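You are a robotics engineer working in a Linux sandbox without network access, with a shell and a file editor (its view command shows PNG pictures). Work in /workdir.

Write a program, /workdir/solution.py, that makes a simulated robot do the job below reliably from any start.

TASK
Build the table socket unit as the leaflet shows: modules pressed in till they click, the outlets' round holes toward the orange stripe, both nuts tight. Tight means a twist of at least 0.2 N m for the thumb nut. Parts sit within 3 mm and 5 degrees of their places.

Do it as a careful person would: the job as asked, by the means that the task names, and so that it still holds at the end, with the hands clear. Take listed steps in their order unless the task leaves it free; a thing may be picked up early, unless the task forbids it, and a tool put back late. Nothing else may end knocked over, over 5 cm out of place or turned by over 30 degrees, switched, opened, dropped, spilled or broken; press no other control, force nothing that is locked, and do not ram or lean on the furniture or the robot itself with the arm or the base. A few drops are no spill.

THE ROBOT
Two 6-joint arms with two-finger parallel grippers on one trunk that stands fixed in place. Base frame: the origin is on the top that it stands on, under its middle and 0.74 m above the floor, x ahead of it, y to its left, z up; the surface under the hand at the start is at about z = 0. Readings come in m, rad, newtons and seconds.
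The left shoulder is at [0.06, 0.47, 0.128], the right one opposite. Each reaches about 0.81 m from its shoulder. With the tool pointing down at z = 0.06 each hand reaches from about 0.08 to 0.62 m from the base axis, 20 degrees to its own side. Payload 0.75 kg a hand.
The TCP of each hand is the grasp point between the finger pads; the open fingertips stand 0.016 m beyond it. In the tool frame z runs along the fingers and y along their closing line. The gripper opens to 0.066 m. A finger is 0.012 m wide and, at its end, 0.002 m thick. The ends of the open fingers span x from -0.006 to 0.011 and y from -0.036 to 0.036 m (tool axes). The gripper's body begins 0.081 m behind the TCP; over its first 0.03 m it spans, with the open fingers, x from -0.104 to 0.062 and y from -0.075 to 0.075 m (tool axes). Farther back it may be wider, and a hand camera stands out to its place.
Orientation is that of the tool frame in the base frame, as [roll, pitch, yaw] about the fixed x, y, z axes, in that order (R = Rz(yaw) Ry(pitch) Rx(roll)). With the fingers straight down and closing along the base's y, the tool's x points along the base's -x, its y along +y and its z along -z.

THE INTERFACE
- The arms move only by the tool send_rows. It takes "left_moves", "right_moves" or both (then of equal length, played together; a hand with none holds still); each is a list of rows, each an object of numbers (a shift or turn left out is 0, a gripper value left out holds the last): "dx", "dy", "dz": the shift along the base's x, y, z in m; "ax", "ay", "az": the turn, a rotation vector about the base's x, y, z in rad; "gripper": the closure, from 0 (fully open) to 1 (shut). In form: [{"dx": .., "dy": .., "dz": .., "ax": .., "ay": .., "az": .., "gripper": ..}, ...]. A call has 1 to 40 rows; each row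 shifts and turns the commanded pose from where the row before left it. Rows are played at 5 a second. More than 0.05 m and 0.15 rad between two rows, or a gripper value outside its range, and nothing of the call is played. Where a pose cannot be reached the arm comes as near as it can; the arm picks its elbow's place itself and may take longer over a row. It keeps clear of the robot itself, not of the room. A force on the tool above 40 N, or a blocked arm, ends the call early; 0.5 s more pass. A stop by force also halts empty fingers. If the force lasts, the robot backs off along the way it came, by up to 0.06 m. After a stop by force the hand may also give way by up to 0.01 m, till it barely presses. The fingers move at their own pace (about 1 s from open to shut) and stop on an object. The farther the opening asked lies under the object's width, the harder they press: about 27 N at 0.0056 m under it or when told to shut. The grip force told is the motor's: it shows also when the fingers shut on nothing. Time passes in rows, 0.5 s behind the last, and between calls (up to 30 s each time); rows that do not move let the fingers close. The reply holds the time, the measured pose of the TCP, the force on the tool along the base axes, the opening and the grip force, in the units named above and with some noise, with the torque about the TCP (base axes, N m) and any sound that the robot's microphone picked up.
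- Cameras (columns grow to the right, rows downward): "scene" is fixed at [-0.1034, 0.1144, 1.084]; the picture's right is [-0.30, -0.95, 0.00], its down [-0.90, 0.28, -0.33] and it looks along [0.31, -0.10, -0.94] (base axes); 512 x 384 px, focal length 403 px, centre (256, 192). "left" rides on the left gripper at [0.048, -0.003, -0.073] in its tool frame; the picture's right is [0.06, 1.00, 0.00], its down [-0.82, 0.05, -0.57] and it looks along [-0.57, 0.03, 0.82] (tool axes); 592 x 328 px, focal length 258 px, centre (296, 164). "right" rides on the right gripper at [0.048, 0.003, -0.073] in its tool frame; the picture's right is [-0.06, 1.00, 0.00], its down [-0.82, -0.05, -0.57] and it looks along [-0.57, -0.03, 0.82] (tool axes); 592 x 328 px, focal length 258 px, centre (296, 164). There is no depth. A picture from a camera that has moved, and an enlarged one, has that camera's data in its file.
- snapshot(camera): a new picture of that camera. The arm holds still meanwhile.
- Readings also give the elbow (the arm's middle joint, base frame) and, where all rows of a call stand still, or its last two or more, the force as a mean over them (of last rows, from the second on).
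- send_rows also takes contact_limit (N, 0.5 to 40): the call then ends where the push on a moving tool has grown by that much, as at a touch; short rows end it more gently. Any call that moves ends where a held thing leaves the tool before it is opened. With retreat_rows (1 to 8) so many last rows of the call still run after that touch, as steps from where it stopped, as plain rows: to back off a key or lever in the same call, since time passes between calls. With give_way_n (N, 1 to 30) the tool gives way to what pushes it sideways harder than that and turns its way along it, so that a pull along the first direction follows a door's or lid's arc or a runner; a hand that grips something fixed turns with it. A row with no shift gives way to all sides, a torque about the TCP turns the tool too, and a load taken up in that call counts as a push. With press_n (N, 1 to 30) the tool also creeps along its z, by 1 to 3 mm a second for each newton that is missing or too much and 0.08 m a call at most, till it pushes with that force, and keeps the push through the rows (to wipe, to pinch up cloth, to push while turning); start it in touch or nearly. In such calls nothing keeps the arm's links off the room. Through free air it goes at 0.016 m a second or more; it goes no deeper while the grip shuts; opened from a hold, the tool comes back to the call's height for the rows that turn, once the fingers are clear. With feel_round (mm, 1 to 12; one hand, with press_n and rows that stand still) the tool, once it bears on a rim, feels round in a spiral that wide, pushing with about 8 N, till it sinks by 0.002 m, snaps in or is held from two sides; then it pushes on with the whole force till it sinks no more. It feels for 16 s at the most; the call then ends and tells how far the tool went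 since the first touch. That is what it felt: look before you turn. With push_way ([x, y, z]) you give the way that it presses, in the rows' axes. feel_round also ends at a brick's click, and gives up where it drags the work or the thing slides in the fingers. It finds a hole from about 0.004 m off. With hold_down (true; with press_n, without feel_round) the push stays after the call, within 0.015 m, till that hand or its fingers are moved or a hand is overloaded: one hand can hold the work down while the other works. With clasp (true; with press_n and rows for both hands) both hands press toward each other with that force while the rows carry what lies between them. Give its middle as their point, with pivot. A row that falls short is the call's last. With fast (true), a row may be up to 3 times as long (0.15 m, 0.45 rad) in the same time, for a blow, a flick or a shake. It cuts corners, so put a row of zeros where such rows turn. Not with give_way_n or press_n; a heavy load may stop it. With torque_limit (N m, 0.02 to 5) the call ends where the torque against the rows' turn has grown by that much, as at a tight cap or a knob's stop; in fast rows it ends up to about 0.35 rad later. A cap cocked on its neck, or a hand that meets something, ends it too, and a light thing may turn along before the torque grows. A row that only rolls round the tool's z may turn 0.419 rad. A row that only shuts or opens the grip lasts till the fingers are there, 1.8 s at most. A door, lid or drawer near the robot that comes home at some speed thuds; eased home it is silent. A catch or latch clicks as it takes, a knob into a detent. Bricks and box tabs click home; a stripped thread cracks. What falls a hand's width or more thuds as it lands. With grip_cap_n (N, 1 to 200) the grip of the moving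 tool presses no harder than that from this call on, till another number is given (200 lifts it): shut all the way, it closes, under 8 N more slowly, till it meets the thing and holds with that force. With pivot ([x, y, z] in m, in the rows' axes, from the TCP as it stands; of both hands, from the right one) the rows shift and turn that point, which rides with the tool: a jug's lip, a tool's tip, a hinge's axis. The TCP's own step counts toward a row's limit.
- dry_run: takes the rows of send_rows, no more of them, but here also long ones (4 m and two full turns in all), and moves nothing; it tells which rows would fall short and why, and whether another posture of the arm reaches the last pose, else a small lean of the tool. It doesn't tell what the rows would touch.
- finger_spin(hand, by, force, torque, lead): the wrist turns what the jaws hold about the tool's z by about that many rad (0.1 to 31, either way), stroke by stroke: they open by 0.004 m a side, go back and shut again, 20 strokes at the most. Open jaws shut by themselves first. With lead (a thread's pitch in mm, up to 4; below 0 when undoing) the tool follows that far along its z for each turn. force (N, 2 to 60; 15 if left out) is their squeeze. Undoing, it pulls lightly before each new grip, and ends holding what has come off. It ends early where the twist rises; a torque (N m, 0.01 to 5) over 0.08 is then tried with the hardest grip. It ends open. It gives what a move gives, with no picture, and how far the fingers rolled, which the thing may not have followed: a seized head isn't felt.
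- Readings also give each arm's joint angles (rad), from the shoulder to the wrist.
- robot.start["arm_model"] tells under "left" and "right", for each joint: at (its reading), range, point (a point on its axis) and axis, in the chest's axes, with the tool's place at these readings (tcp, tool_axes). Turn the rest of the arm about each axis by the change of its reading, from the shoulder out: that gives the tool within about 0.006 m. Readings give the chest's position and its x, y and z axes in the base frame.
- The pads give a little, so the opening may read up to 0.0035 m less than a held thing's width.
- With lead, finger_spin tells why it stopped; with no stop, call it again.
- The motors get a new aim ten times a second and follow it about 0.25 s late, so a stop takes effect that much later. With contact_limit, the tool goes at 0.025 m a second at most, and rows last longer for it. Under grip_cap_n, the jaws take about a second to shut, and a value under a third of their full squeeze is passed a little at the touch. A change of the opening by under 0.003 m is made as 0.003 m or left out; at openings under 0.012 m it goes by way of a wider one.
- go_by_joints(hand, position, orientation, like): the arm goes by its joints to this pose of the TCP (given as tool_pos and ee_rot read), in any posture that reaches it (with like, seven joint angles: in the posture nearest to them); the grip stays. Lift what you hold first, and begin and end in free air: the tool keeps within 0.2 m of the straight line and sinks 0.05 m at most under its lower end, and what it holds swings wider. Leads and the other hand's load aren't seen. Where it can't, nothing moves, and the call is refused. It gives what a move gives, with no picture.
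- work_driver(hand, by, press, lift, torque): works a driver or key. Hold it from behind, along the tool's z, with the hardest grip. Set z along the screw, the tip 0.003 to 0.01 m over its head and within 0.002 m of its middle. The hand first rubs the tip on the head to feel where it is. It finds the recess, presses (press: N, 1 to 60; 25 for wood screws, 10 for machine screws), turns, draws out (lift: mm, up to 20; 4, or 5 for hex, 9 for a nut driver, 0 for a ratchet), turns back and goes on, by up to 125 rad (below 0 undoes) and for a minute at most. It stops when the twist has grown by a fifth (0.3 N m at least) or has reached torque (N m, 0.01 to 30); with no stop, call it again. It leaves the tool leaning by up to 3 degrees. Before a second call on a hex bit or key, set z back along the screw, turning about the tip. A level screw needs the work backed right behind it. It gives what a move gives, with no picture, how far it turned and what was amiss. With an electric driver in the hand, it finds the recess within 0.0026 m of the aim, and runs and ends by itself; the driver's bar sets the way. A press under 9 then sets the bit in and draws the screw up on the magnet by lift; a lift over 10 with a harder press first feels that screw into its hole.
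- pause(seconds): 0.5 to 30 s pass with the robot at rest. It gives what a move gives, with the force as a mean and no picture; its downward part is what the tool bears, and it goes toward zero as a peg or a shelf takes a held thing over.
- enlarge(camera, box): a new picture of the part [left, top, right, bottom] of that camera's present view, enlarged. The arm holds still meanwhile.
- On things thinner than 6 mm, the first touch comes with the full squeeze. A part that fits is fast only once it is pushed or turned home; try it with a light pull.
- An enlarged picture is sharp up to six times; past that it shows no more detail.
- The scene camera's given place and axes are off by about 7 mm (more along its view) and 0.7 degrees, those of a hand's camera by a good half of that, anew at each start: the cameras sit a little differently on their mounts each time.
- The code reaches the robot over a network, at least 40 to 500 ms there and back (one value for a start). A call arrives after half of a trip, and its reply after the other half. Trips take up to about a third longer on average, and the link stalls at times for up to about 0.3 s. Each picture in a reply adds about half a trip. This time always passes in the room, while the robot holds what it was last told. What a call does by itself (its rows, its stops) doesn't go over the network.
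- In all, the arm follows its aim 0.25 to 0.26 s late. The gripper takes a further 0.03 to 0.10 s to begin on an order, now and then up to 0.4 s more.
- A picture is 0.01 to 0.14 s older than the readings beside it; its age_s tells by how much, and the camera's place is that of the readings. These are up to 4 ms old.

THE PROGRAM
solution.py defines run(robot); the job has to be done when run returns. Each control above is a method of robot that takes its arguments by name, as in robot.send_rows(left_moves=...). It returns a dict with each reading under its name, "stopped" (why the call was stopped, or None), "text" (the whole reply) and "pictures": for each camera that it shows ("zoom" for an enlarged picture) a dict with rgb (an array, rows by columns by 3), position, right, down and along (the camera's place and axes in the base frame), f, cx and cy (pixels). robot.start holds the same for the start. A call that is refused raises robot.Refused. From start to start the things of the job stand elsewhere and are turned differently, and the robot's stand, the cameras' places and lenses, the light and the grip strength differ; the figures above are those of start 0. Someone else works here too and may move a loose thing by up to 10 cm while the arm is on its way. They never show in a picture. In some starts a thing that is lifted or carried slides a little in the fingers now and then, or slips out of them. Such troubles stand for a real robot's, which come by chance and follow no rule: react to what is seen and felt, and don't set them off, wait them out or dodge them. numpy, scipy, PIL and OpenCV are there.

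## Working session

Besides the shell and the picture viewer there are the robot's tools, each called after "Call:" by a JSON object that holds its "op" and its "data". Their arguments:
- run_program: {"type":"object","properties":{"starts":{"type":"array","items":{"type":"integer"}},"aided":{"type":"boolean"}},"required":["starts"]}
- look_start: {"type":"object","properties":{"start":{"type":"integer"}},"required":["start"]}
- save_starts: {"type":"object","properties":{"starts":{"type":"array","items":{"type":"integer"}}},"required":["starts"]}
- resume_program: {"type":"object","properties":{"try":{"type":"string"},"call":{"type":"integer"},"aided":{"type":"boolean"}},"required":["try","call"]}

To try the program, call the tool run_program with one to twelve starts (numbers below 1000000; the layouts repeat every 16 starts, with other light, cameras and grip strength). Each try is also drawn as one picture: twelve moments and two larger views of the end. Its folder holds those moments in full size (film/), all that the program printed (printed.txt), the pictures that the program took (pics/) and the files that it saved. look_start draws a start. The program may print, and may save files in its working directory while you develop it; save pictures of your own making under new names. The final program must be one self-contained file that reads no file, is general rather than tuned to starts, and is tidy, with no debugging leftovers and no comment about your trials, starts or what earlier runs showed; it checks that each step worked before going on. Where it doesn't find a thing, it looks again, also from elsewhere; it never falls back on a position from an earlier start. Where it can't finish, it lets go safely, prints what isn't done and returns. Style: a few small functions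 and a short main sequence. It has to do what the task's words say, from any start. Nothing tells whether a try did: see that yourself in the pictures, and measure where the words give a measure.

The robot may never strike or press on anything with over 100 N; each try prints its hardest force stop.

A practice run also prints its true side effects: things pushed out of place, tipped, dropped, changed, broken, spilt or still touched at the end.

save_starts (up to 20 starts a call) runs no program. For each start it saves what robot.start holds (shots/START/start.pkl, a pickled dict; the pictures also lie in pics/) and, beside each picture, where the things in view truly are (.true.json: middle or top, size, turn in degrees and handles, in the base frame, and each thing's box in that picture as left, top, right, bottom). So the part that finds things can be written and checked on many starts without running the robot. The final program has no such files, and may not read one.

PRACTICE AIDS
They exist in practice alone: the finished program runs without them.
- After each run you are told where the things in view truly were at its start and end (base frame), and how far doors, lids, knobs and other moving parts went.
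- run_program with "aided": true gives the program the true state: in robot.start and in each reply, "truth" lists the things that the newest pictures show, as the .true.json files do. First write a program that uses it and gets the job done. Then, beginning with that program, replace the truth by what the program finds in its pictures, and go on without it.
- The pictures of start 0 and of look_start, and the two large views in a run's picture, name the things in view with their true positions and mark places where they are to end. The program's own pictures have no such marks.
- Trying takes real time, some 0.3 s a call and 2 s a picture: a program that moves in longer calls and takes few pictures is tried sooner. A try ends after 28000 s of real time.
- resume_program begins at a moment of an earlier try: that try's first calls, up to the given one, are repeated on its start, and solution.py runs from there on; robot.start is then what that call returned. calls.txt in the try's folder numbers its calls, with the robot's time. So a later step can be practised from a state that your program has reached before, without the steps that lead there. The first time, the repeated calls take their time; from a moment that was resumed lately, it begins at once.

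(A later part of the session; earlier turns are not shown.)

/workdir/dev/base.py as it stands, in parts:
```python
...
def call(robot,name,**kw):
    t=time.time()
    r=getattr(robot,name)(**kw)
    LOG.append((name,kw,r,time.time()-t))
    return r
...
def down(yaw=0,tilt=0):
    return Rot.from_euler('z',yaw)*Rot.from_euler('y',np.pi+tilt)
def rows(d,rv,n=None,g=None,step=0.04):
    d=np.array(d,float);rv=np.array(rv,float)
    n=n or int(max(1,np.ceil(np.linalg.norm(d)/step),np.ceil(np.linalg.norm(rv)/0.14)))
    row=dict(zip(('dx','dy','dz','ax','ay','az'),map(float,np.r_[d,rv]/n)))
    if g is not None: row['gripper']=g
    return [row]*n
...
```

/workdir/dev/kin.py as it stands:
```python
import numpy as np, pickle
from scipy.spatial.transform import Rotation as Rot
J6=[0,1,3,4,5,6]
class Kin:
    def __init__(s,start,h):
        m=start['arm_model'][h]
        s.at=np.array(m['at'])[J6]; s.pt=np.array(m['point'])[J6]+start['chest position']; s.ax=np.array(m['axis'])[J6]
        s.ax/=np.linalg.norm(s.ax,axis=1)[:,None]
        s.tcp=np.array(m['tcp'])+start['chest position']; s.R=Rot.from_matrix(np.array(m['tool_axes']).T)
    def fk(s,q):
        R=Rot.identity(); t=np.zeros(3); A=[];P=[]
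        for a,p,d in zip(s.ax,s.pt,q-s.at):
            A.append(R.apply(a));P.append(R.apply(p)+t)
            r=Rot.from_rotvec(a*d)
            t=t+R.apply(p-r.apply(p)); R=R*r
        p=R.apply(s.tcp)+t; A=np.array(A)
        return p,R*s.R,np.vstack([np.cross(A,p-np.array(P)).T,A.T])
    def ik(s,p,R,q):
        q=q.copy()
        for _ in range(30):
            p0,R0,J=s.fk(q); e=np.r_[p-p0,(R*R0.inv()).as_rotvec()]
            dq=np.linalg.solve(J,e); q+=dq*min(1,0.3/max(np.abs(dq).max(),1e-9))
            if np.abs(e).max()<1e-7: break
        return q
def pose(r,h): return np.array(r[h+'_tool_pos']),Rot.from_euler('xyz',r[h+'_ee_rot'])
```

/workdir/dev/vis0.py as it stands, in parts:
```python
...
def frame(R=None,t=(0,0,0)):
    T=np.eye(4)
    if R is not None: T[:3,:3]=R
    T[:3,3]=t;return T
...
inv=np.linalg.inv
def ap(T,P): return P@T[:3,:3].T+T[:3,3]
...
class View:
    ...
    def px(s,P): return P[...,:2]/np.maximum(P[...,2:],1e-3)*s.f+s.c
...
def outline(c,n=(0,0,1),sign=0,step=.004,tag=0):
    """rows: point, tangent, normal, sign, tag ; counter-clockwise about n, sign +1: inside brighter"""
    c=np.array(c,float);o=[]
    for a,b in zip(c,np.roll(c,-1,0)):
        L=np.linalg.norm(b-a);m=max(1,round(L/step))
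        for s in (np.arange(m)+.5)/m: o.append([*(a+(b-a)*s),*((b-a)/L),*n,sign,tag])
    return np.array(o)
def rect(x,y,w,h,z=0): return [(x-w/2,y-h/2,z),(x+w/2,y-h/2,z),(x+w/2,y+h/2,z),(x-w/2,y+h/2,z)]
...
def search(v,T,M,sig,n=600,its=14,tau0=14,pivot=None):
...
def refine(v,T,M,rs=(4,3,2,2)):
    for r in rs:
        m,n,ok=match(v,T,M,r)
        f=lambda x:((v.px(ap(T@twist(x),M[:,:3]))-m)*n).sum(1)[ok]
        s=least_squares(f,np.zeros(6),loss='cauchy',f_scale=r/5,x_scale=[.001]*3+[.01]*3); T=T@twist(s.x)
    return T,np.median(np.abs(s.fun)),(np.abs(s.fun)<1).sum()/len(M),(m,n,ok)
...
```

View /workdir/dev/a.png

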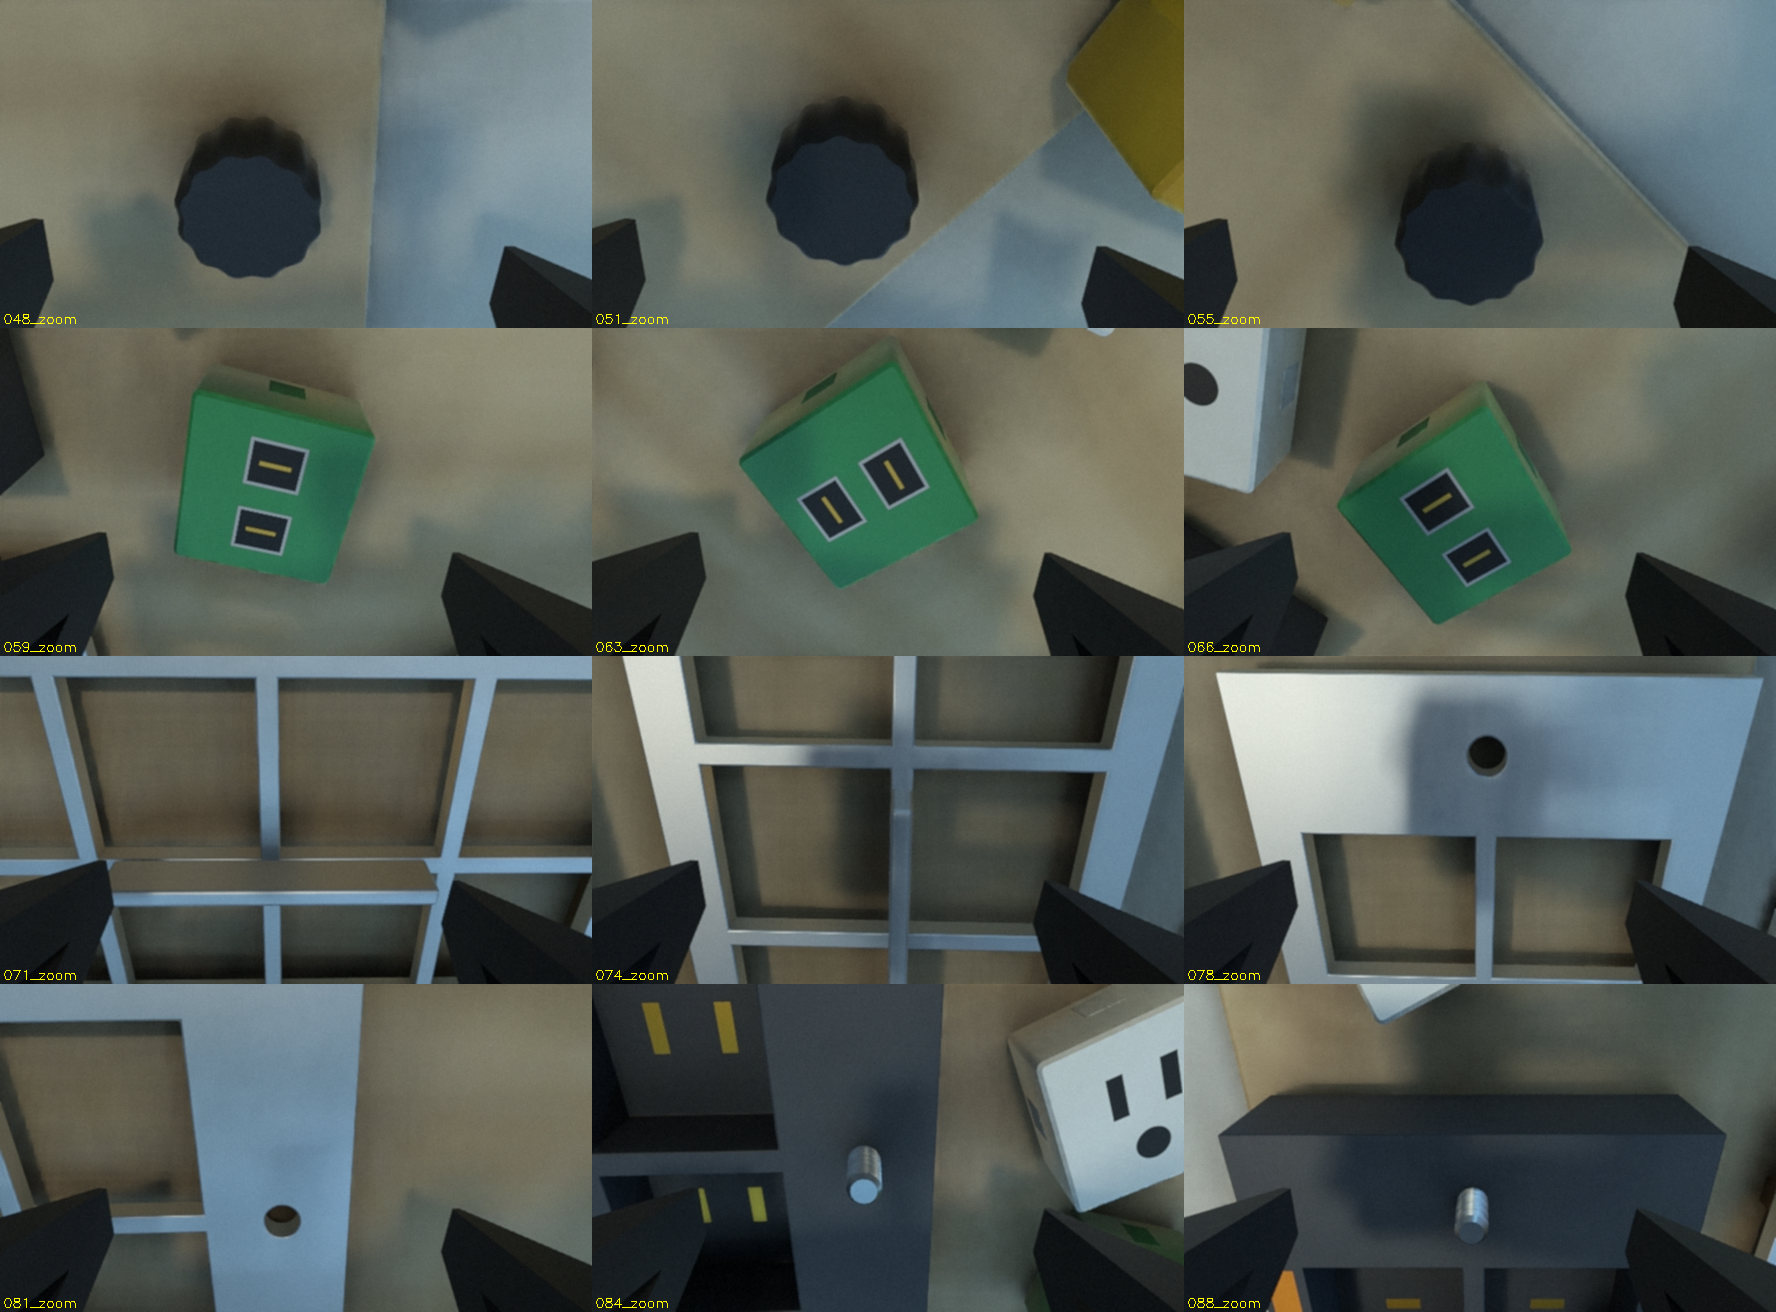

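View /workdir/dev/b.png

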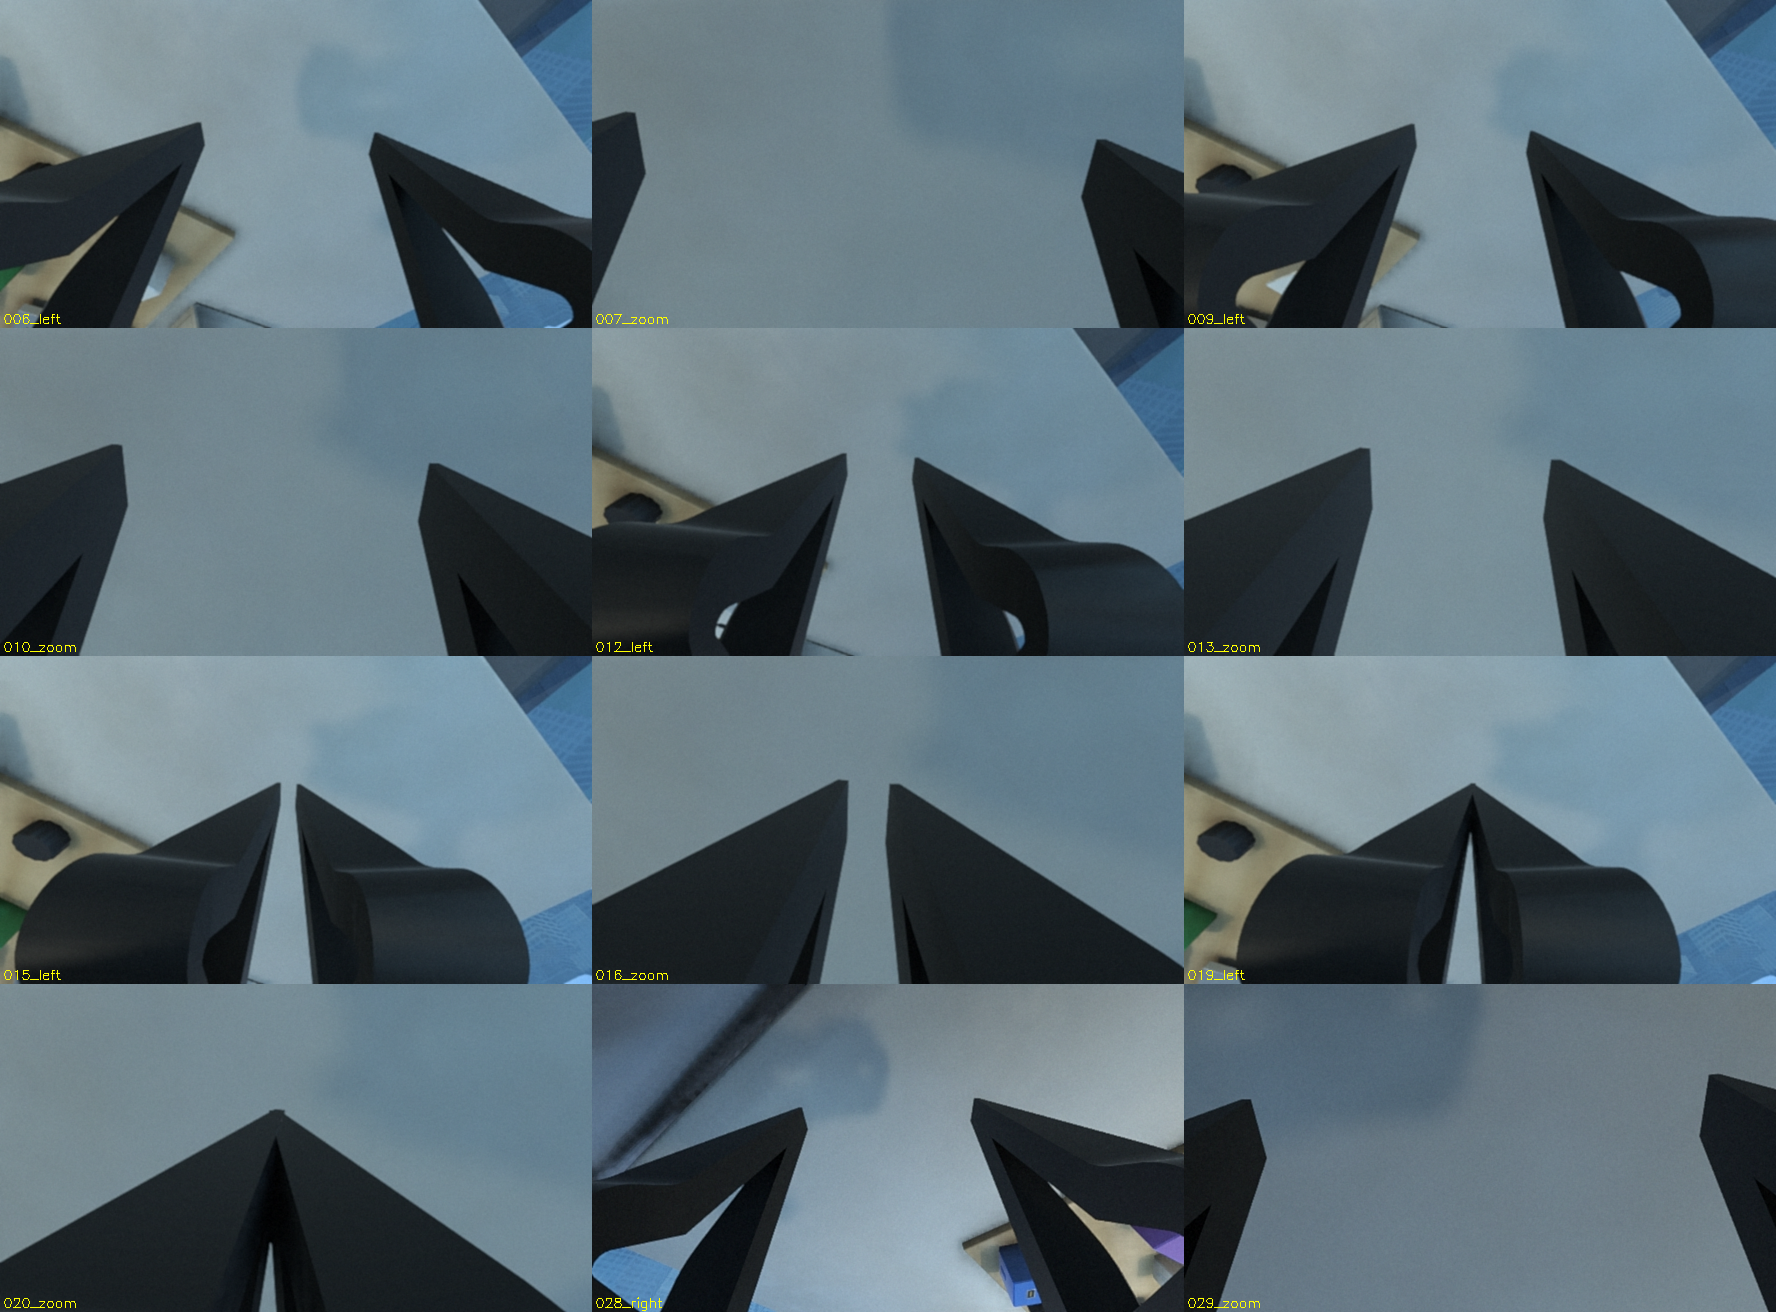

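```bash
cd /workdir; cat > dev/g5.py <<'E'
import sys,time; sys.path.insert(0,'dev')
from kin import *
from vis0 import *
np.set_printoptions(linewidth=200,suppress=True,precision=2)
L=pickle.load(open('runs/006_start1/log.pkl','rb'))
D={'left':[],'right':[]}
for name,kw,r,dt in L:
    if name=='send_rows': rr=r; continue
    if name!='enlarge' or kw['box'][1]!=80: continue
    h=kw['camera']; v=View(r['pictures']['zoom']); w=rr[h+'_width']
    if w<0.003: continue
    pt,Rt=pose(rr,h); C=inv(frame(Rt.as_matrix(),pt))@v.T
    g=cv2.resize(v.img.mean(2),None,fx=4,fy=4,interpolation=cv2.INTER_CUBIC); th=(np.percentile(g,5)+np.median(g[:200]))/2+5
    cs=sorted(cv2.findContours((g<th).astype(np.uint8),cv2.RETR_EXTERNAL,cv2.CHAIN_APPROX_NONE)[0],key=lambda c:-c[:,0,1].max()-cv2.contourArea(c)*1e-6)[:2]
    for c in sorted(cs,key=lambda c:c[:,0,0].mean()):
        p=(cv2.approxPolyDP(c,5,True)[:,0]+.5)/4-.5
        d=np.c_[(p-v.c)/v.f,np.ones(len(p))]@C[:3,:3].T
        P=C[:3,3]+d*((0.016-C[2,3])/d[:,2:])
        print(h,w,[ (np.round(q*1e3,1)[:2].tolist()) for q,u in zip(P,p) if u[1]<300 and 2<u[0]<588])
print(C)
E
python3 dev/g5.py
```

```text
left 0.066 [[2.7, -36.4], [2.6, -37.8], [-7.3, -36.1], [1.9, -36.1]]
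left 0.066 [[2.4, 30.4], [-7.9, 30.3], [2.4, 31.8]]
left 0.044 [[2.6, -25.4], [2.6, -26.9], [-7.6, -25.4]]
left 0.044 [[2.3, 19.0], [-7.8, 19.0], [2.2, 20.7]]
left 0.026 [[2.6, -16.3], [2.7, -17.6], [-7.4, -16.2]]
left 0.026 [[2.3, 10.0], [-8.0, 10.0], [2.5, 11.2]]
left 0.006 [[2.4, -6.0], [2.5, -7.6], [-7.9, -6.0]]
left 0.006 [[2.2, 0.1], [-7.9, -0.0], [2.2, 1.8]]
right 0.066 [[6.5, -31.7], [6.6, -33.0], [-4.6, -32.4], [-2.9, -31.6]]
right 0.066 [[6.3, 32.9], [-3.5, 32.7], [6.3, 34.5]]
right 0.044 [[6.2, -21.2], [6.2, -23.0], [-3.9, -21.3]]
right 0.044 [[6.0, 21.9], [-3.8, 21.7], [6.0, 23.4]]
right 0.026 [[6.1, -12.5], [6.0, -14.2], [-3.8, -12.6]]
right 0.026 [[6.0, 13.0], [-3.9, 12.8], [6.0, 14.5]]
right 0.006 [[6.0, -2.5], [6.1, -4.1], [-3.9, -2.5]]
right 0.006 [[6.1, 3.4], [-4.0, 3.3], [6.2, 5.0]]
[[-0.06 -0.82 -0.57  0.05]
 [ 1.   -0.05 -0.03  0.  ]
 [-0.   -0.58  0.82 -0.07]
 [ 0.    0.    0.    1.  ]]
```

```bash
cd /workdir
cat dev/base.py dev/kin.py > solution.py; cat >> solution.py <<'E'
CMD={}
def mv(robot,h,d,rv=(0,0,0),wait=0,n=None,**kw):
    r=call(robot,'send_rows',**{h+'_moves':rows(d,rv,n)+[{}]*wait},**kw)
    CMD[h]=(CMD[h][0]+d,Rot.from_rotvec(rv)*CMD[h][1]); return r
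def to(robot,h,p,R,**kw):
    return mv(robot,h,np.array(p)-CMD[h][0],(R*CMD[h][1].inv()).as_rotvec(),**kw)
def run(robot):
    out=[]
    for h in ('left','right'): CMD[h]=pose(robot.start,h)
    for h,s in (('left',1),('right',-1)):
        K=Kin(robot.start,h)
        r=to(robot,h,[0.26,0.05*s,0.13],down(),wait=3)
        q0=K.ik(*CMD[h],np.array(r[h+'_joint angles'])[J6])
        amp=np.array([10,35,30,15,20,15])*1e-3
        seq=list(np.linspace(0,1,6))+list(np.linspace(1,-1,15)[1:])+list(np.linspace(-1,1,15)[1:])
        for a in seq:
            q=q0+a*amp*[1,1,-1,1,1,1]; p,R,_=K.fk(q); r=to(robot,h,p,R,n=1,wait=1)
            out.append((h,a,q-q0,K.ik(*pose(r,h),q)-q0))
        for k in range(5):
            for a,w in ((-1.2,1),(0.3,2)):
                q=q0+a*amp*[1,1,-1,1,1,1]; p,R,_=K.fk(q); r=to(robot,h,p,R,n=1+(k>2)*2,wait=w)
            out.append((h,9,q-q0,K.ik(*pose(r,h),q)-q0))
            r=to(robot,h,p,R,n=1,wait=2);out.append((h,10,q-q0,K.ik(*pose(r,h),q)-q0))
        to(robot,h,[0.33,0.35*s,0.25],down())
    pickle.dump(out,open('out.pkl','wb'))
E
```

```text
(no output)
```

Call:
{"op": "run_program", "data": {"starts": [1,8], "aided": true}}

```text
start 1: the program ran to its end; ended at 113 s after 102 calls; force stops 0; side effects: none; picture: runs/007_start1/film.png
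truly, at the start (base frame, m): socket housing middle [0.262, 0.022, 0.038], turned -90.0 degrees; face plate middle [0.423, 0.022, 0.03], turned -90.0 degrees; fuse module middle [0.22, -0.251, 0.027], turned -9.0 degrees; outlet module middle [0.252, 0.215, 0.027], turned 115.0 degrees; outlet module middle [0.325, -0.188, 0.027], turned -98.0 degrees; outlet module middle [0.432, 0.32, 0.027], turned 67.0 degrees; charger module middle [0.449, -0.305, 0.027], turned 69.0 degrees; video module middle [0.278, 0.401, 0.025], turned -75.0 degrees; network module middle [0.325, 0.232, 0.027], turned -104.0 degrees; audio module middle [0.332, -0.298, 0.027], turned 113.0 degrees; thumb nut middle [0.345, 0.367, 0.018], turned 105.0 degrees; thumb nut middle [0.468, -0.201, 0.018], turned 53.0 degrees; socket kit board middle [0.34, 0.022, 0.009], turned -90.0 degrees; socket unit leaflet middle [0.616, 0.045, 0.133], turned -89.0 degrees
truly, at the end (base frame, m): socket housing middle [0.262, 0.022, 0.038], turned -90.0 degrees; face plate middle [0.423, 0.022, 0.03], turned -90.0 degrees; fuse module middle [0.22, -0.251, 0.027], turned -9.0 degrees; outlet module middle [0.252, 0.215, 0.027], turned 115.0 degrees; outlet module middle [0.325, -0.188, 0.027], turned -98.0 degrees; outlet module middle [0.432, 0.32, 0.027], turned 67.0 degrees; charger module middle [0.449, -0.305, 0.027], turned 69.0 degrees; video module middle [0.278, 0.401, 0.025], turned -75.0 degrees; network module middle [0.325, 0.232, 0.027], turned -104.0 degrees; audio module middle [0.332, -0.298, 0.027], turned 113.0 degrees; thumb nut middle [0.345, 0.367, 0.018], turned 105.0 degrees; thumb nut middle [0.468, -0.201, 0.018], turned 53.0 degrees; socket kit board middle [0.34, 0.022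, 0.009], turned -90.0 degrees; socket unit leaflet middle [0.616, 0.045, 0.133], turned -89.0 degrees

start 8: the program ran to its end; ended at 121 s after 102 calls; force stops 0; side effects: none; picture: runs/007_start8/film.png
truly, at the start (base frame, m): socket housing middle [0.262, 0.022, 0.038], turned -90.0 degrees; face plate middle [0.423, 0.022, 0.03], turned -90.0 degrees; fuse module middle [0.191, -0.176, 0.027], turned -95.0 degrees; outlet module middle [0.176, 0.239, 0.024], turned 16.0 degrees; outlet module middle [0.319, -0.174, 0.027], turned 23.0 degrees; outlet module middle [0.284, 0.405, 0.024], turned 114.0 degrees; charger module middle [0.472, -0.206, 0.027], turned -111.0 degrees; video module middle [0.178, 0.363, 0.024], turned -10.0 degrees; network module middle [0.325, 0.232, 0.027], turned -104.0 degrees; audio module middle [0.197, -0.363, 0.024], turned 66.0 degrees; thumb nut middle [0.411, 0.291, 0.018], turned -90.0 degrees; thumb nut middle [0.415, -0.307, 0.018], turned 109.0 degrees; socket kit board middle [0.34, 0.022, 0.009], turned -90.0 degrees; socket unit leaflet middle [0.615, 0.022, 0.133], turned -90.0 degrees
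truly, at the end (base frame, m): socket housing middle [0.262, 0.022, 0.038], turned -90.0 degrees; face plate middle [0.423, 0.022, 0.03], turned -90.0 degrees; fuse module middle [0.191, -0.176, 0.027], turned -95.0 degrees; outlet module middle [0.176, 0.239, 0.024], turned 16.0 degrees; outlet module middle [0.319, -0.174, 0.027], turned 23.0 degrees; outlet module middle [0.284, 0.405, 0.024], turned 114.0 degrees; charger module middle [0.472, -0.206, 0.027], turned -111.0 degrees; video module middle [0.178, 0.363, 0.024], turned -10.0 degrees; network module middle [0.325, 0.232, 0.027], turned -104.0 degrees; audio module middle [0.197, -0.363, 0.024], turned 66.0 degrees; thumb nut middle [0.411, 0.291, 0.018], turned -90.0 degrees; thumb nut middle [0.415, -0.307, 0.018], turned 109.0 degrees; socket kit board middle [0.34, 0.022, 0.009], turned -90.0 degrees
```

```bash
cd /workdir; cat > dev/a2.py <<'E'
import pickle,glob,numpy as np,cv2
np.set_printoptions(linewidth=200,suppress=True,precision=1)
im=np.full((4*250,6*250,3),255,np.uint8);row=0
for d in sorted(glob.glob('runs/*'))[-2:]:
    o=pickle.load(open(d+'/out.pkl','rb'))
    for h in('left','right'):
        c=np.array([x[2] for x in o if x[0]==h and x[1]<5]);m=np.array([x[3] for x in o if x[0]==h and x[1]<5])
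        for j in range(6):
            s=110/np.abs(c[:,j]).max()
            P=np.c_[c[:,j]*s+125+250*j,-(m[:,j]-m[:,j].mean())*s+125+250*row].astype(np.int32)
            cv2.polylines(im,[P],False,(200,0,0),1)
            for p in P: cv2.circle(im,tuple(p.tolist()),2,(0,0,255),-1)
            e=(c-m)[:,j]*1e3
            cv2.putText(im,f'{h} j{j} {e[19]:.1f} {e[-1]:.1f}',(250*j+5,250*row+15),0,.45,(0,0,0))
        row+=1
        if h=='left': print(np.array([x[2]-x[3] for x in o if x[0]==h and x[1]>5])*1e3)
cv2.imwrite('dev/a.png',im)
E
python3 dev/a2.py
```

```text
[[ -3.4  23.7 -20.2   7.9   1.6  -4.1]
 [ -3.2  24.7 -21.7   7.    4.   -3.7]
 [ -1.7  28.8 -33.    9.7  10.1  -2.7]
 [ -1.9  28.2 -31.7   9.7   9.4  -2.9]
 [ -5.3  22.2 -23.3   7.    5.8  -2.6]
 [ -4.8  23.  -24.3   6.1   7.7  -2. ]
 [ -0.3  24.2 -24.1   6.6   7.7  -1.7]
 [ -0.5  23.6 -22.8   6.6   7.   -1.9]
 [ -3.6  21.5 -25.3   7.9   8.8  -6.3]
 [ -3.7  21.2 -24.5   7.9   8.4  -6.4]]
[[ -0.1  19.4 -27.1   5.1   9.3  -0.3]
 [  0.3  20.  -27.6   4.2  11.1   0.2]
 [  0.8  21.  -30.3   1.9  15.1   4.4]
 [  0.7  20.4 -29.    1.9  14.4   4.2]
 [ -1.3  19.3 -28.3   7.4  10.5   1.3]
 [ -1.5  18.7 -27.    7.4   9.8   1.1]
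 [ -0.5  21.4 -29.6   3.3  11.1  -0.4]
 [ -0.5  20.7 -28.1   3.3  10.4  -0.4]
 [ -0.2  21.8 -30.8   5.2  15.1  -2.4]
 [ -0.1  21.1 -29.3   5.2  14.3  -2.4]]
```

View /workdir/dev/a.png

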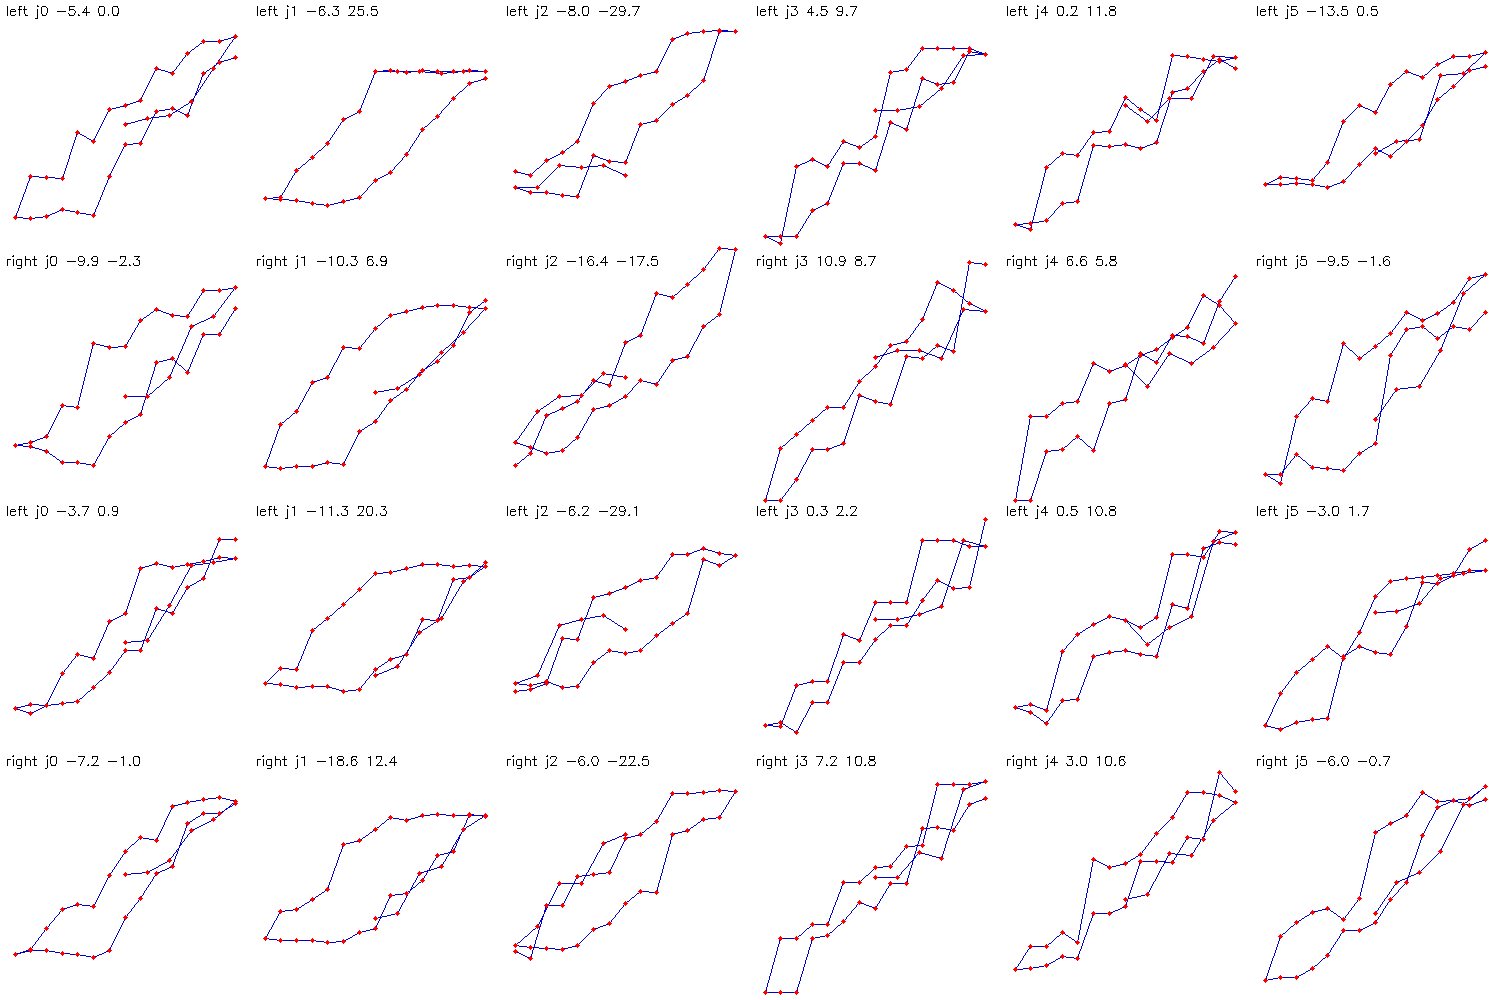

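```bash
cd /workdir; cat dev/base.py dev/kin.py > solution.py; cat >> solution.py <<'E'
CMD={}
def mv(robot,h,d,rv=(0,0,0),wait=0,n=None,**kw):
    r=call(robot,'send_rows',**{h+'_moves':rows(d,rv,n)+[{}]*wait},**kw)
    CMD[h]=(CMD[h][0]+d,Rot.from_rotvec(rv)*CMD[h][1]); return r
def to(robot,h,p,R,**kw):
    return mv(robot,h,np.array(p)-CMD[h][0],(R*CMD[h][1].inv()).as_rotvec(),**kw)
def run(robot):
    f=open('o.txt','w')
    np.set_printoptions(linewidth=200,suppress=True,precision=1)
    for h in ('left','right'): CMD[h]=pose(robot.start,h)
    h='left'
    def rep(tag,r):
        p,R=pose(r,h); print(tag,(p-CMD[h][0])*1e3,(R*CMD[h][1].inv()).as_rotvec()*1e3,r[h+'_ft_force'],file=f)
    r=to(robot,h,[0.42,0.47,0.13],down(),wait=3)
    A=np.array
    for k in range(6):
        mv(robot,h,A([0,-.015,0]),n=2); rep('y2',mv(robot,h,A([0,.015,0]),n=2,wait=2))
    for k in range(6):
        mv(robot,h,A([0,-.015,0]),n=2); rep('y10',mv(robot,h,A([0,.015,0]),n=10,wait=2))
    for k in range(6):
        rep('onecall',call(robot,'send_rows',left_moves=rows([0,-.015,0],[0,0,0],2)+[{}]+rows([0,.015,0],[0,0,0],2)+[{}]*2))
    for k in range(8): rep('tiny',mv(robot,h,A([0,1e-5,0]),n=1,wait=1))
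    for k in range(10): rep('.3',mv(robot,h,A([0,3e-4,0]),n=1,wait=1))
    for k in range(6):
        mv(robot,h,A([0,-.015,0]),n=2); rep('lim',mv(robot,h,A([0,.015,0]),n=2,wait=2,contact_limit=20))
    for k in range(6):
        mv(robot,h,A([0,0,.025]),n=2); rep('z',mv(robot,h,A([0,0,-.025]),n=4,wait=2))
    for k in range(8): rep('z2',mv(robot,h,A([0,0,-.002]),n=1,wait=1))
    f.close()
E
```

```text
(no output)
```

Call:
{"op": "run_program", "data": {"starts": [0], "aided": true}}

```text
start 0: the program ran to its end; ended at 128 s after 81 calls; force stops 0; side effects: none; picture: runs/008_start0/film.png
truly, at the start (base frame, m): socket housing middle [0.212, -0.028, 0.038], turned -90.0 degrees; face plate middle [0.373, -0.028, 0.03], turned -90.0 degrees; fuse module middle [0.35, -0.365, 0.027], turned 158.0 degrees; outlet module middle [0.197, 0.269, 0.027], turned -39.0 degrees; outlet module middle [0.275, -0.238, 0.027], turned -98.0 degrees; outlet module middle [0.217, 0.353, 0.024], turned -162.0 degrees; charger module middle [0.132, -0.287, 0.025], turned 176.0 degrees; video module middle [0.318, 0.31, 0.027], turned 109.0 degrees; network module middle [0.323, 0.183, 0.027], turned -136.0 degrees; audio module middle [0.244, -0.384, 0.027], turned 99.0 degrees; thumb nut middle [0.131, 0.259, 0.014], turned 167.0 degrees; thumb nut middle [0.439, -0.274, 0.018], turned -166.0 degrees
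truly, at the end (base frame, m): socket housing middle [0.212, -0.028, 0.038], turned -90.0 degrees; face plate middle [0.373, -0.028, 0.03], turned -90.0 degrees; fuse module middle [0.35, -0.365, 0.027], turned 158.0 degrees; outlet module middle [0.197, 0.269, 0.027], turned -39.0 degrees; outlet module middle [0.275, -0.238, 0.027], turned -98.0 degrees; outlet module middle [0.217, 0.353, 0.024], turned -162.0 degrees; charger module middle [0.132, -0.287, 0.025], turned 176.0 degrees; video module middle [0.318, 0.31, 0.027], turned 109.0 degrees; network module middle [0.323, 0.183, 0.027], turned -136.0 degrees; audio module middle [0.244, -0.384, 0.027], turned 99.0 degrees; thumb nut middle [0.131, 0.259, 0.014], turned 167.0 degrees; thumb nut middle [0.439, -0.274, 0.018], turned -166.0 degrees
```

```bash
cd /workdir; d=$(ls -d runs/* | tail -1); cat $d/o.txt | awk '{$1=$1};1'
```

```text
y2 [-0.8 -0.6 2.8] [-1.6 -2. -0.6] [0.2, 0.4, 1.3]
y2 [-0.6 -0.9 2. ] [-1.6 -2. -0.6] [0.4, -0.6, 1.9]
y2 [-1.1 -0.9 1.9] [-1.6 -0. 1.6] [-0.7, 0.1, -0.1]
y2 [-0.9 -0.2 1.5] [-1.6 -0. 1.6] [-1.1, -1.0, 0.6]
y2 [-0.9 0.2 1.5] [-1.6 -0. 1.6] [-0.8, -0.1, 0.7]
y2 [-0.9 -0.6 1.3] [-1.6 -0. 0.6] [-0.3, -0.8, 0.5]
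y10 [-1. -0.6 1.1] [-3.6 2. 0.6] [0.7, -0.4, 0.2]
y10 [-1. -0.6 0.8] [-3.6 2. 0.6] [0.1, -0.3, 0.1]
y10 [-1.2 -0.9 0.8] [-3.6 2. 1.6] [-1.0, -0.8, -0.3]
y10 [-1.1 -0.5 0.8] [-3.6 2. 1.6] [0.0, -0.3, 0.5]
y10 [-1.2 -1.2 0.3] [-0.4 2. 0.6] [1.4, 0.2, 0.8]
y10 [-1.2 -1.5 0.2] [-0.4 2. 0.6] [1.2, -0.3, 1.2]
onecall [-1.1 -0.7 -0.2] [-0.4 2. 0.6] [-0.3, 0.2, 0.6]
onecall [-1.1 -1.2 -0.3] [-0.4 2. 0.6] [0.5, -0.6, 0.8]
onecall [-1.1 -1.1 -0.3] [-0.4 2. 0.6] [1.1, -0.1, -0.7]
onecall [-1.1 -1. -0.3] [-0.4 2. 0.6] [-0.3, -0.1, 0.1]
onecall [-1.2 -0.2 -0.3] [-0.4 2. 0.6] [1.1, -0.7, -0.5]
onecall [-1.2 -0.5 -0.2] [-0.4 2. 0.6] [0.8, -0.9, 0.2]
tiny [-1.2 -0.5 -0.3] [-0.4 2. 0.6] [0.4, 0.8, 1.4]
tiny [-1.3 -0.5 -0.3] [-0.4 2. 0.6] [0.7, -1.1, 0.7]
tiny [-1.3 -0.5 -0.4] [-0.4 2. 0.6] [0.7, -0.6, -0.5]
tiny [-1.3 -0.4 -0.4] [-0.4 2. 0.6] [0.6, 0.3, 1.3]
tiny [-1.3 -0.5 -0.5] [-0.4 2. 0.6] [0.8, 0.0, 0.4]
tiny [-1.3 -0.5 -0.5] [-0.4 2. 0.6] [-0.9, -0.5, 0.7]
tiny [-1.3 -0.5 -0.5] [-0.4 2. 0.6] [0.5, -0.5, 0.8]
tiny [-1.4 -0.5 -0.6] [-0.4 2. 0.6] [0.2, 0.7, 0.0]
.3 [-1.4 -0.4 -0.6] [-0.4 2. 0.6] [0.4, -0.1, -0.2]
.3 [-1.3 -0.7 -0.5] [-0.4 2. 0.6] [-0.9, -0.3, -0.6]
.3 [-1.3 -1. -0.5] [-0.4 2. 0.6] [-1.1, -0.4, -0.2]
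.3 [-1.2 -1.3 -0.5] [-0.4 2. 0.6] [0.3, 0.7, 0.2]
.3 [-1.3 -1.5 -0.8] [-0.4 2. 0.6] [-0.3, -0.1, 0.3]
.3 [-1.3 -1.4 -0.8] [-0.4 -0. 0.6] [0.4, 0.7, -0.8]
.3 [-1.2 -1.1 -0.5] [-0.4 -0. 0.6] [-0.4, -0.7, -0.4]
.3 [-1.2 -1. -0.5] [-0.4 -0. 0.6] [-1.0, 0.3, 0.0]
.3 [-1. -1. -0.5] [-0.4 -0. 0.6] [-1.7, -0.1, -1.7]
.3 [-1. -1.2 -0.5] [-0.4 -0. 0.6] [-1.2, 0.0, -0.2]
lim [-0.7 -0.7 -0.2] [-0.4 -0. 0.6] [0.4, -0.4, -0.6]
lim [-1. -0.4 -0.4] [-0.4 -0. 0.6] [-1.0, -0.4, 0.2]
lim [-0.8 -1.4 -0.2] [ 0.4 -0. -0.4] [0.5, 0.0, 0.1]
lim [-0.8 -1. -0.1] [-0.4 0. -0.6] [0.2, 0.5, 0.6]
lim [-0.8 -0.7 -0.2] [-0.4 0. -0.6] [1.2, 0.6, 0.6]
lim [-1. -1.4 -0.2] [-0.4 0. -0.6] [-0.9, -0.2, 0.1]
z [-0.3 -0.3 3.6] [-0.6 -7. 0.6] [0.9, -0.1, 1.9]
z [-0.9 -0.2 3.6] [-0.6 -5. -0.4] [0.6, -0.2, 1.7]
z [-0.5 -0.1 4.4] [-0.6 -7. 0.4] [-1.0, -0.2, 2.0]
z [-0.7 -0.3 3.3] [ 0.6 -5. 0.6] [0.1, 0.6, 1.2]
z [-0.4 -0.2 4.4] [ 0.6 -7. -0.6] [0.4, -0.1, 1.7]
z [-0.9 -0.1 5.4] [ 0.4 -7. -0.4] [0.1, 0.7, 1.6]
z2 [-0.4 -0.3 5.1] [ 0.4 -7. -0.4] [0.9, 0.2, 0.5]
z2 [ 0.1 -0.2 4.7] [ 0.4 -7. -0.4] [0.7, 0.1, 2.2]
z2 [-0.4 -0.2 5.2] [ 0.4 -7. -0.4] [0.6, 0.6, 1.6]
z2 [ 0.1 -0.4 4.7] [-0.4 -5. -0.6] [0.8, 0.8, 0.8]
z2 [-0.5 -0.2 4.7] [ 0.6 -7. 0.4] [-0.3, 0.3, 1.4]
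z2 [ 0.2 -0.1 5.1] [ 0.6 -7. 0.4] [0.3, -0.5, 1.2]
z2 [-0.3 -0.1 5.3] [ 0.6 -7. 0.4] [0.9, 0.4, 0.4]
z2 [-0.7 -0.1 4.7] [ 0.6 -5. -0.4] [0.7, 0.2, 1.5]
```

```bash
cd /workdir
cat dev/base.py dev/kin.py > solution.py; cat >> solution.py <<'E'
CMD={}
def mv(robot,h,d,rv=(0,0,0),wait=0,n=None,**kw):
    r=call(robot,'send_rows',**{h+'_moves':rows(d,rv,n)+[{}]*wait},**kw)
    CMD[h]=(CMD[h][0]+d,Rot.from_rotvec(rv)*CMD[h][1]); return r
def to(robot,h,p,R,**kw):
    return mv(robot,h,np.array(p)-CMD[h][0],(R*CMD[h][1].inv()).as_rotvec(),**kw)
def run(robot):
    for h in ('left','right'): CMD[h]=pose(robot.start,h)
    out=[]
    for t in robot.start['truth']:
        if 'module' not in t['name']: continue
        c=np.array(t['centre']); h='left' if c[1]>0 else 'right'
        to(robot,h,c+[-0.03,0,0.10],down(0,0.4),wait=2)
        r=call(robot,'snapshot',camera=h); p=r['pictures'][h]
        d=c+[0,0,0.018]-p['position']; u=np.array([d@p['right'],d@p['down']])/(d@p['along'])*p['f']+[296,164]
        z=call(robot,'enlarge',camera=h,box=[int(x) for x in np.r_[u-[148,82],u+[148,82]].clip(0,[592,328,592,328])])
        out.append((t,p,z['pictures']['zoom']))
    pickle.dump(out,open('out.pkl','wb'))
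E
```

```text
(no output)
```

Call:
{"op": "run_program", "data": {"starts": [1], "aided": true}}

```text
start 1: the program ran to its end; ended at 18 s after 24 calls; force stops 0; side effects: none; picture: runs/009_start1/film.png
truly, at the start (base frame, m): socket housing middle [0.262, 0.022, 0.038], turned -90.0 degrees; face plate middle [0.423, 0.022, 0.03], turned -90.0 degrees; fuse module middle [0.22, -0.251, 0.027], turned -9.0 degrees; outlet module middle [0.252, 0.215, 0.027], turned 115.0 degrees; outlet module middle [0.325, -0.188, 0.027], turned -98.0 degrees; outlet module middle [0.432, 0.32, 0.027], turned 67.0 degrees; charger module middle [0.449, -0.305, 0.027], turned 69.0 degrees; video module middle [0.278, 0.401, 0.025], turned -75.0 degrees; network module middle [0.325, 0.232, 0.027], turned -104.0 degrees; audio module middle [0.332, -0.298, 0.027], turned 113.0 degrees; thumb nut middle [0.345, 0.367, 0.018], turned 105.0 degrees; thumb nut middle [0.468, -0.201, 0.018], turned 53.0 degrees; socket kit board middle [0.34, 0.022, 0.009], turned -90.0 degrees; socket unit leaflet middle [0.616, 0.045, 0.133], turned -89.0 degrees
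truly, at the end (base frame, m): socket housing middle [0.262, 0.022, 0.038], turned -90.0 degrees; face plate middle [0.423, 0.022, 0.03], turned -90.0 degrees; fuse module middle [0.22, -0.251, 0.027], turned -9.0 degrees; outlet module middle [0.252, 0.215, 0.027], turned 115.0 degrees; outlet module middle [0.325, -0.188, 0.027], turned -98.0 degrees; outlet module middle [0.432, 0.32, 0.027], turned 67.0 degrees; charger module middle [0.449, -0.305, 0.027], turned 69.0 degrees; video module middle [0.278, 0.401, 0.025], turned -75.0 degrees; network module middle [0.325, 0.232, 0.027], turned -104.0 degrees; audio module middle [0.332, -0.298, 0.027], turned 113.0 degrees; thumb nut middle [0.345, 0.367, 0.018], turned 105.0 degrees; thumb nut middle [0.468, -0.201, 0.018], turned 53.0 degrees; socket kit board middle [0.34, 0.022, 0.009], turned -90.0 degrees; socket unit leaflet middle [0.616, 0.045, 0.133], turned -89.0 degrees
```

```bash
cd /workdir; cat > dev/g6.py <<'E'
import sys,glob; sys.path.insert(0,'dev')
from vis0 import *
o=pickle.load(open('runs/009_start1/out.pkl','rb'));ims=[];raw=[]
M=outline(rect(0,0,.044,.044),step=.002)
for t,p,z in o:
    v=View(z); T=inv(v.T)@frame(Rot.from_euler('z',t['yaw'],degrees=True).as_matrix(),np.array(t['centre'])+[0,0,.018])
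    T,c=search(v,T,M,[.008,.008,.006,.02,.02,.05] if not t['tilt'] else [.008,.008,.006,.2,.2,.05],n=3000,tau0=30)
    T,res,n,_=refine(v,T,M); print(t['name'],c,res,n)
    g=(np.arange(400)-199.5)/8000; X,Y=np.meshgrid(g,-g); U=v.px(ap(T,np.stack([X,Y,0*X],-1))).astype(np.float32)
    im=cv2.remap(v.rgb,U[...,0],U[...,1],cv2.INTER_CUBIC)[...,::-1].copy()
    for k in range(0,400,40):
        for j in range(0,400,40): cv2.circle(im,(k,j),1,(255,0,255),-1)
    ims.append(im)
while len(ims)<8: ims.append(0*im)
cv2.imwrite('dev/a.png',np.vstack([np.hstack(ims[:4]),np.hstack(ims[4:8])]))
E
python3 dev/g6.py
```

```text
fuse module 0.09206077750970765 0.0933523507491536 0.9886363636363636
outlet module 0.10966337479566536 0.13350127157975472 0.9318181818181818
outlet module 0.13928261691956928 0.1718595817762772 0.9545454545454546
outlet module 0.12050938422572406 0.12354370974987838 0.9204545454545454
charger module 0.11427406555848854 0.09265403892823859 1.0
video module 0.08915094560067235 0.10018739497826017 0.9772727272727273
network module 0.09148284569308891 0.08101104829741038 0.9886363636363636
audio module 0.09773673430461284 0.09949598592416897 0.9545454545454546
```

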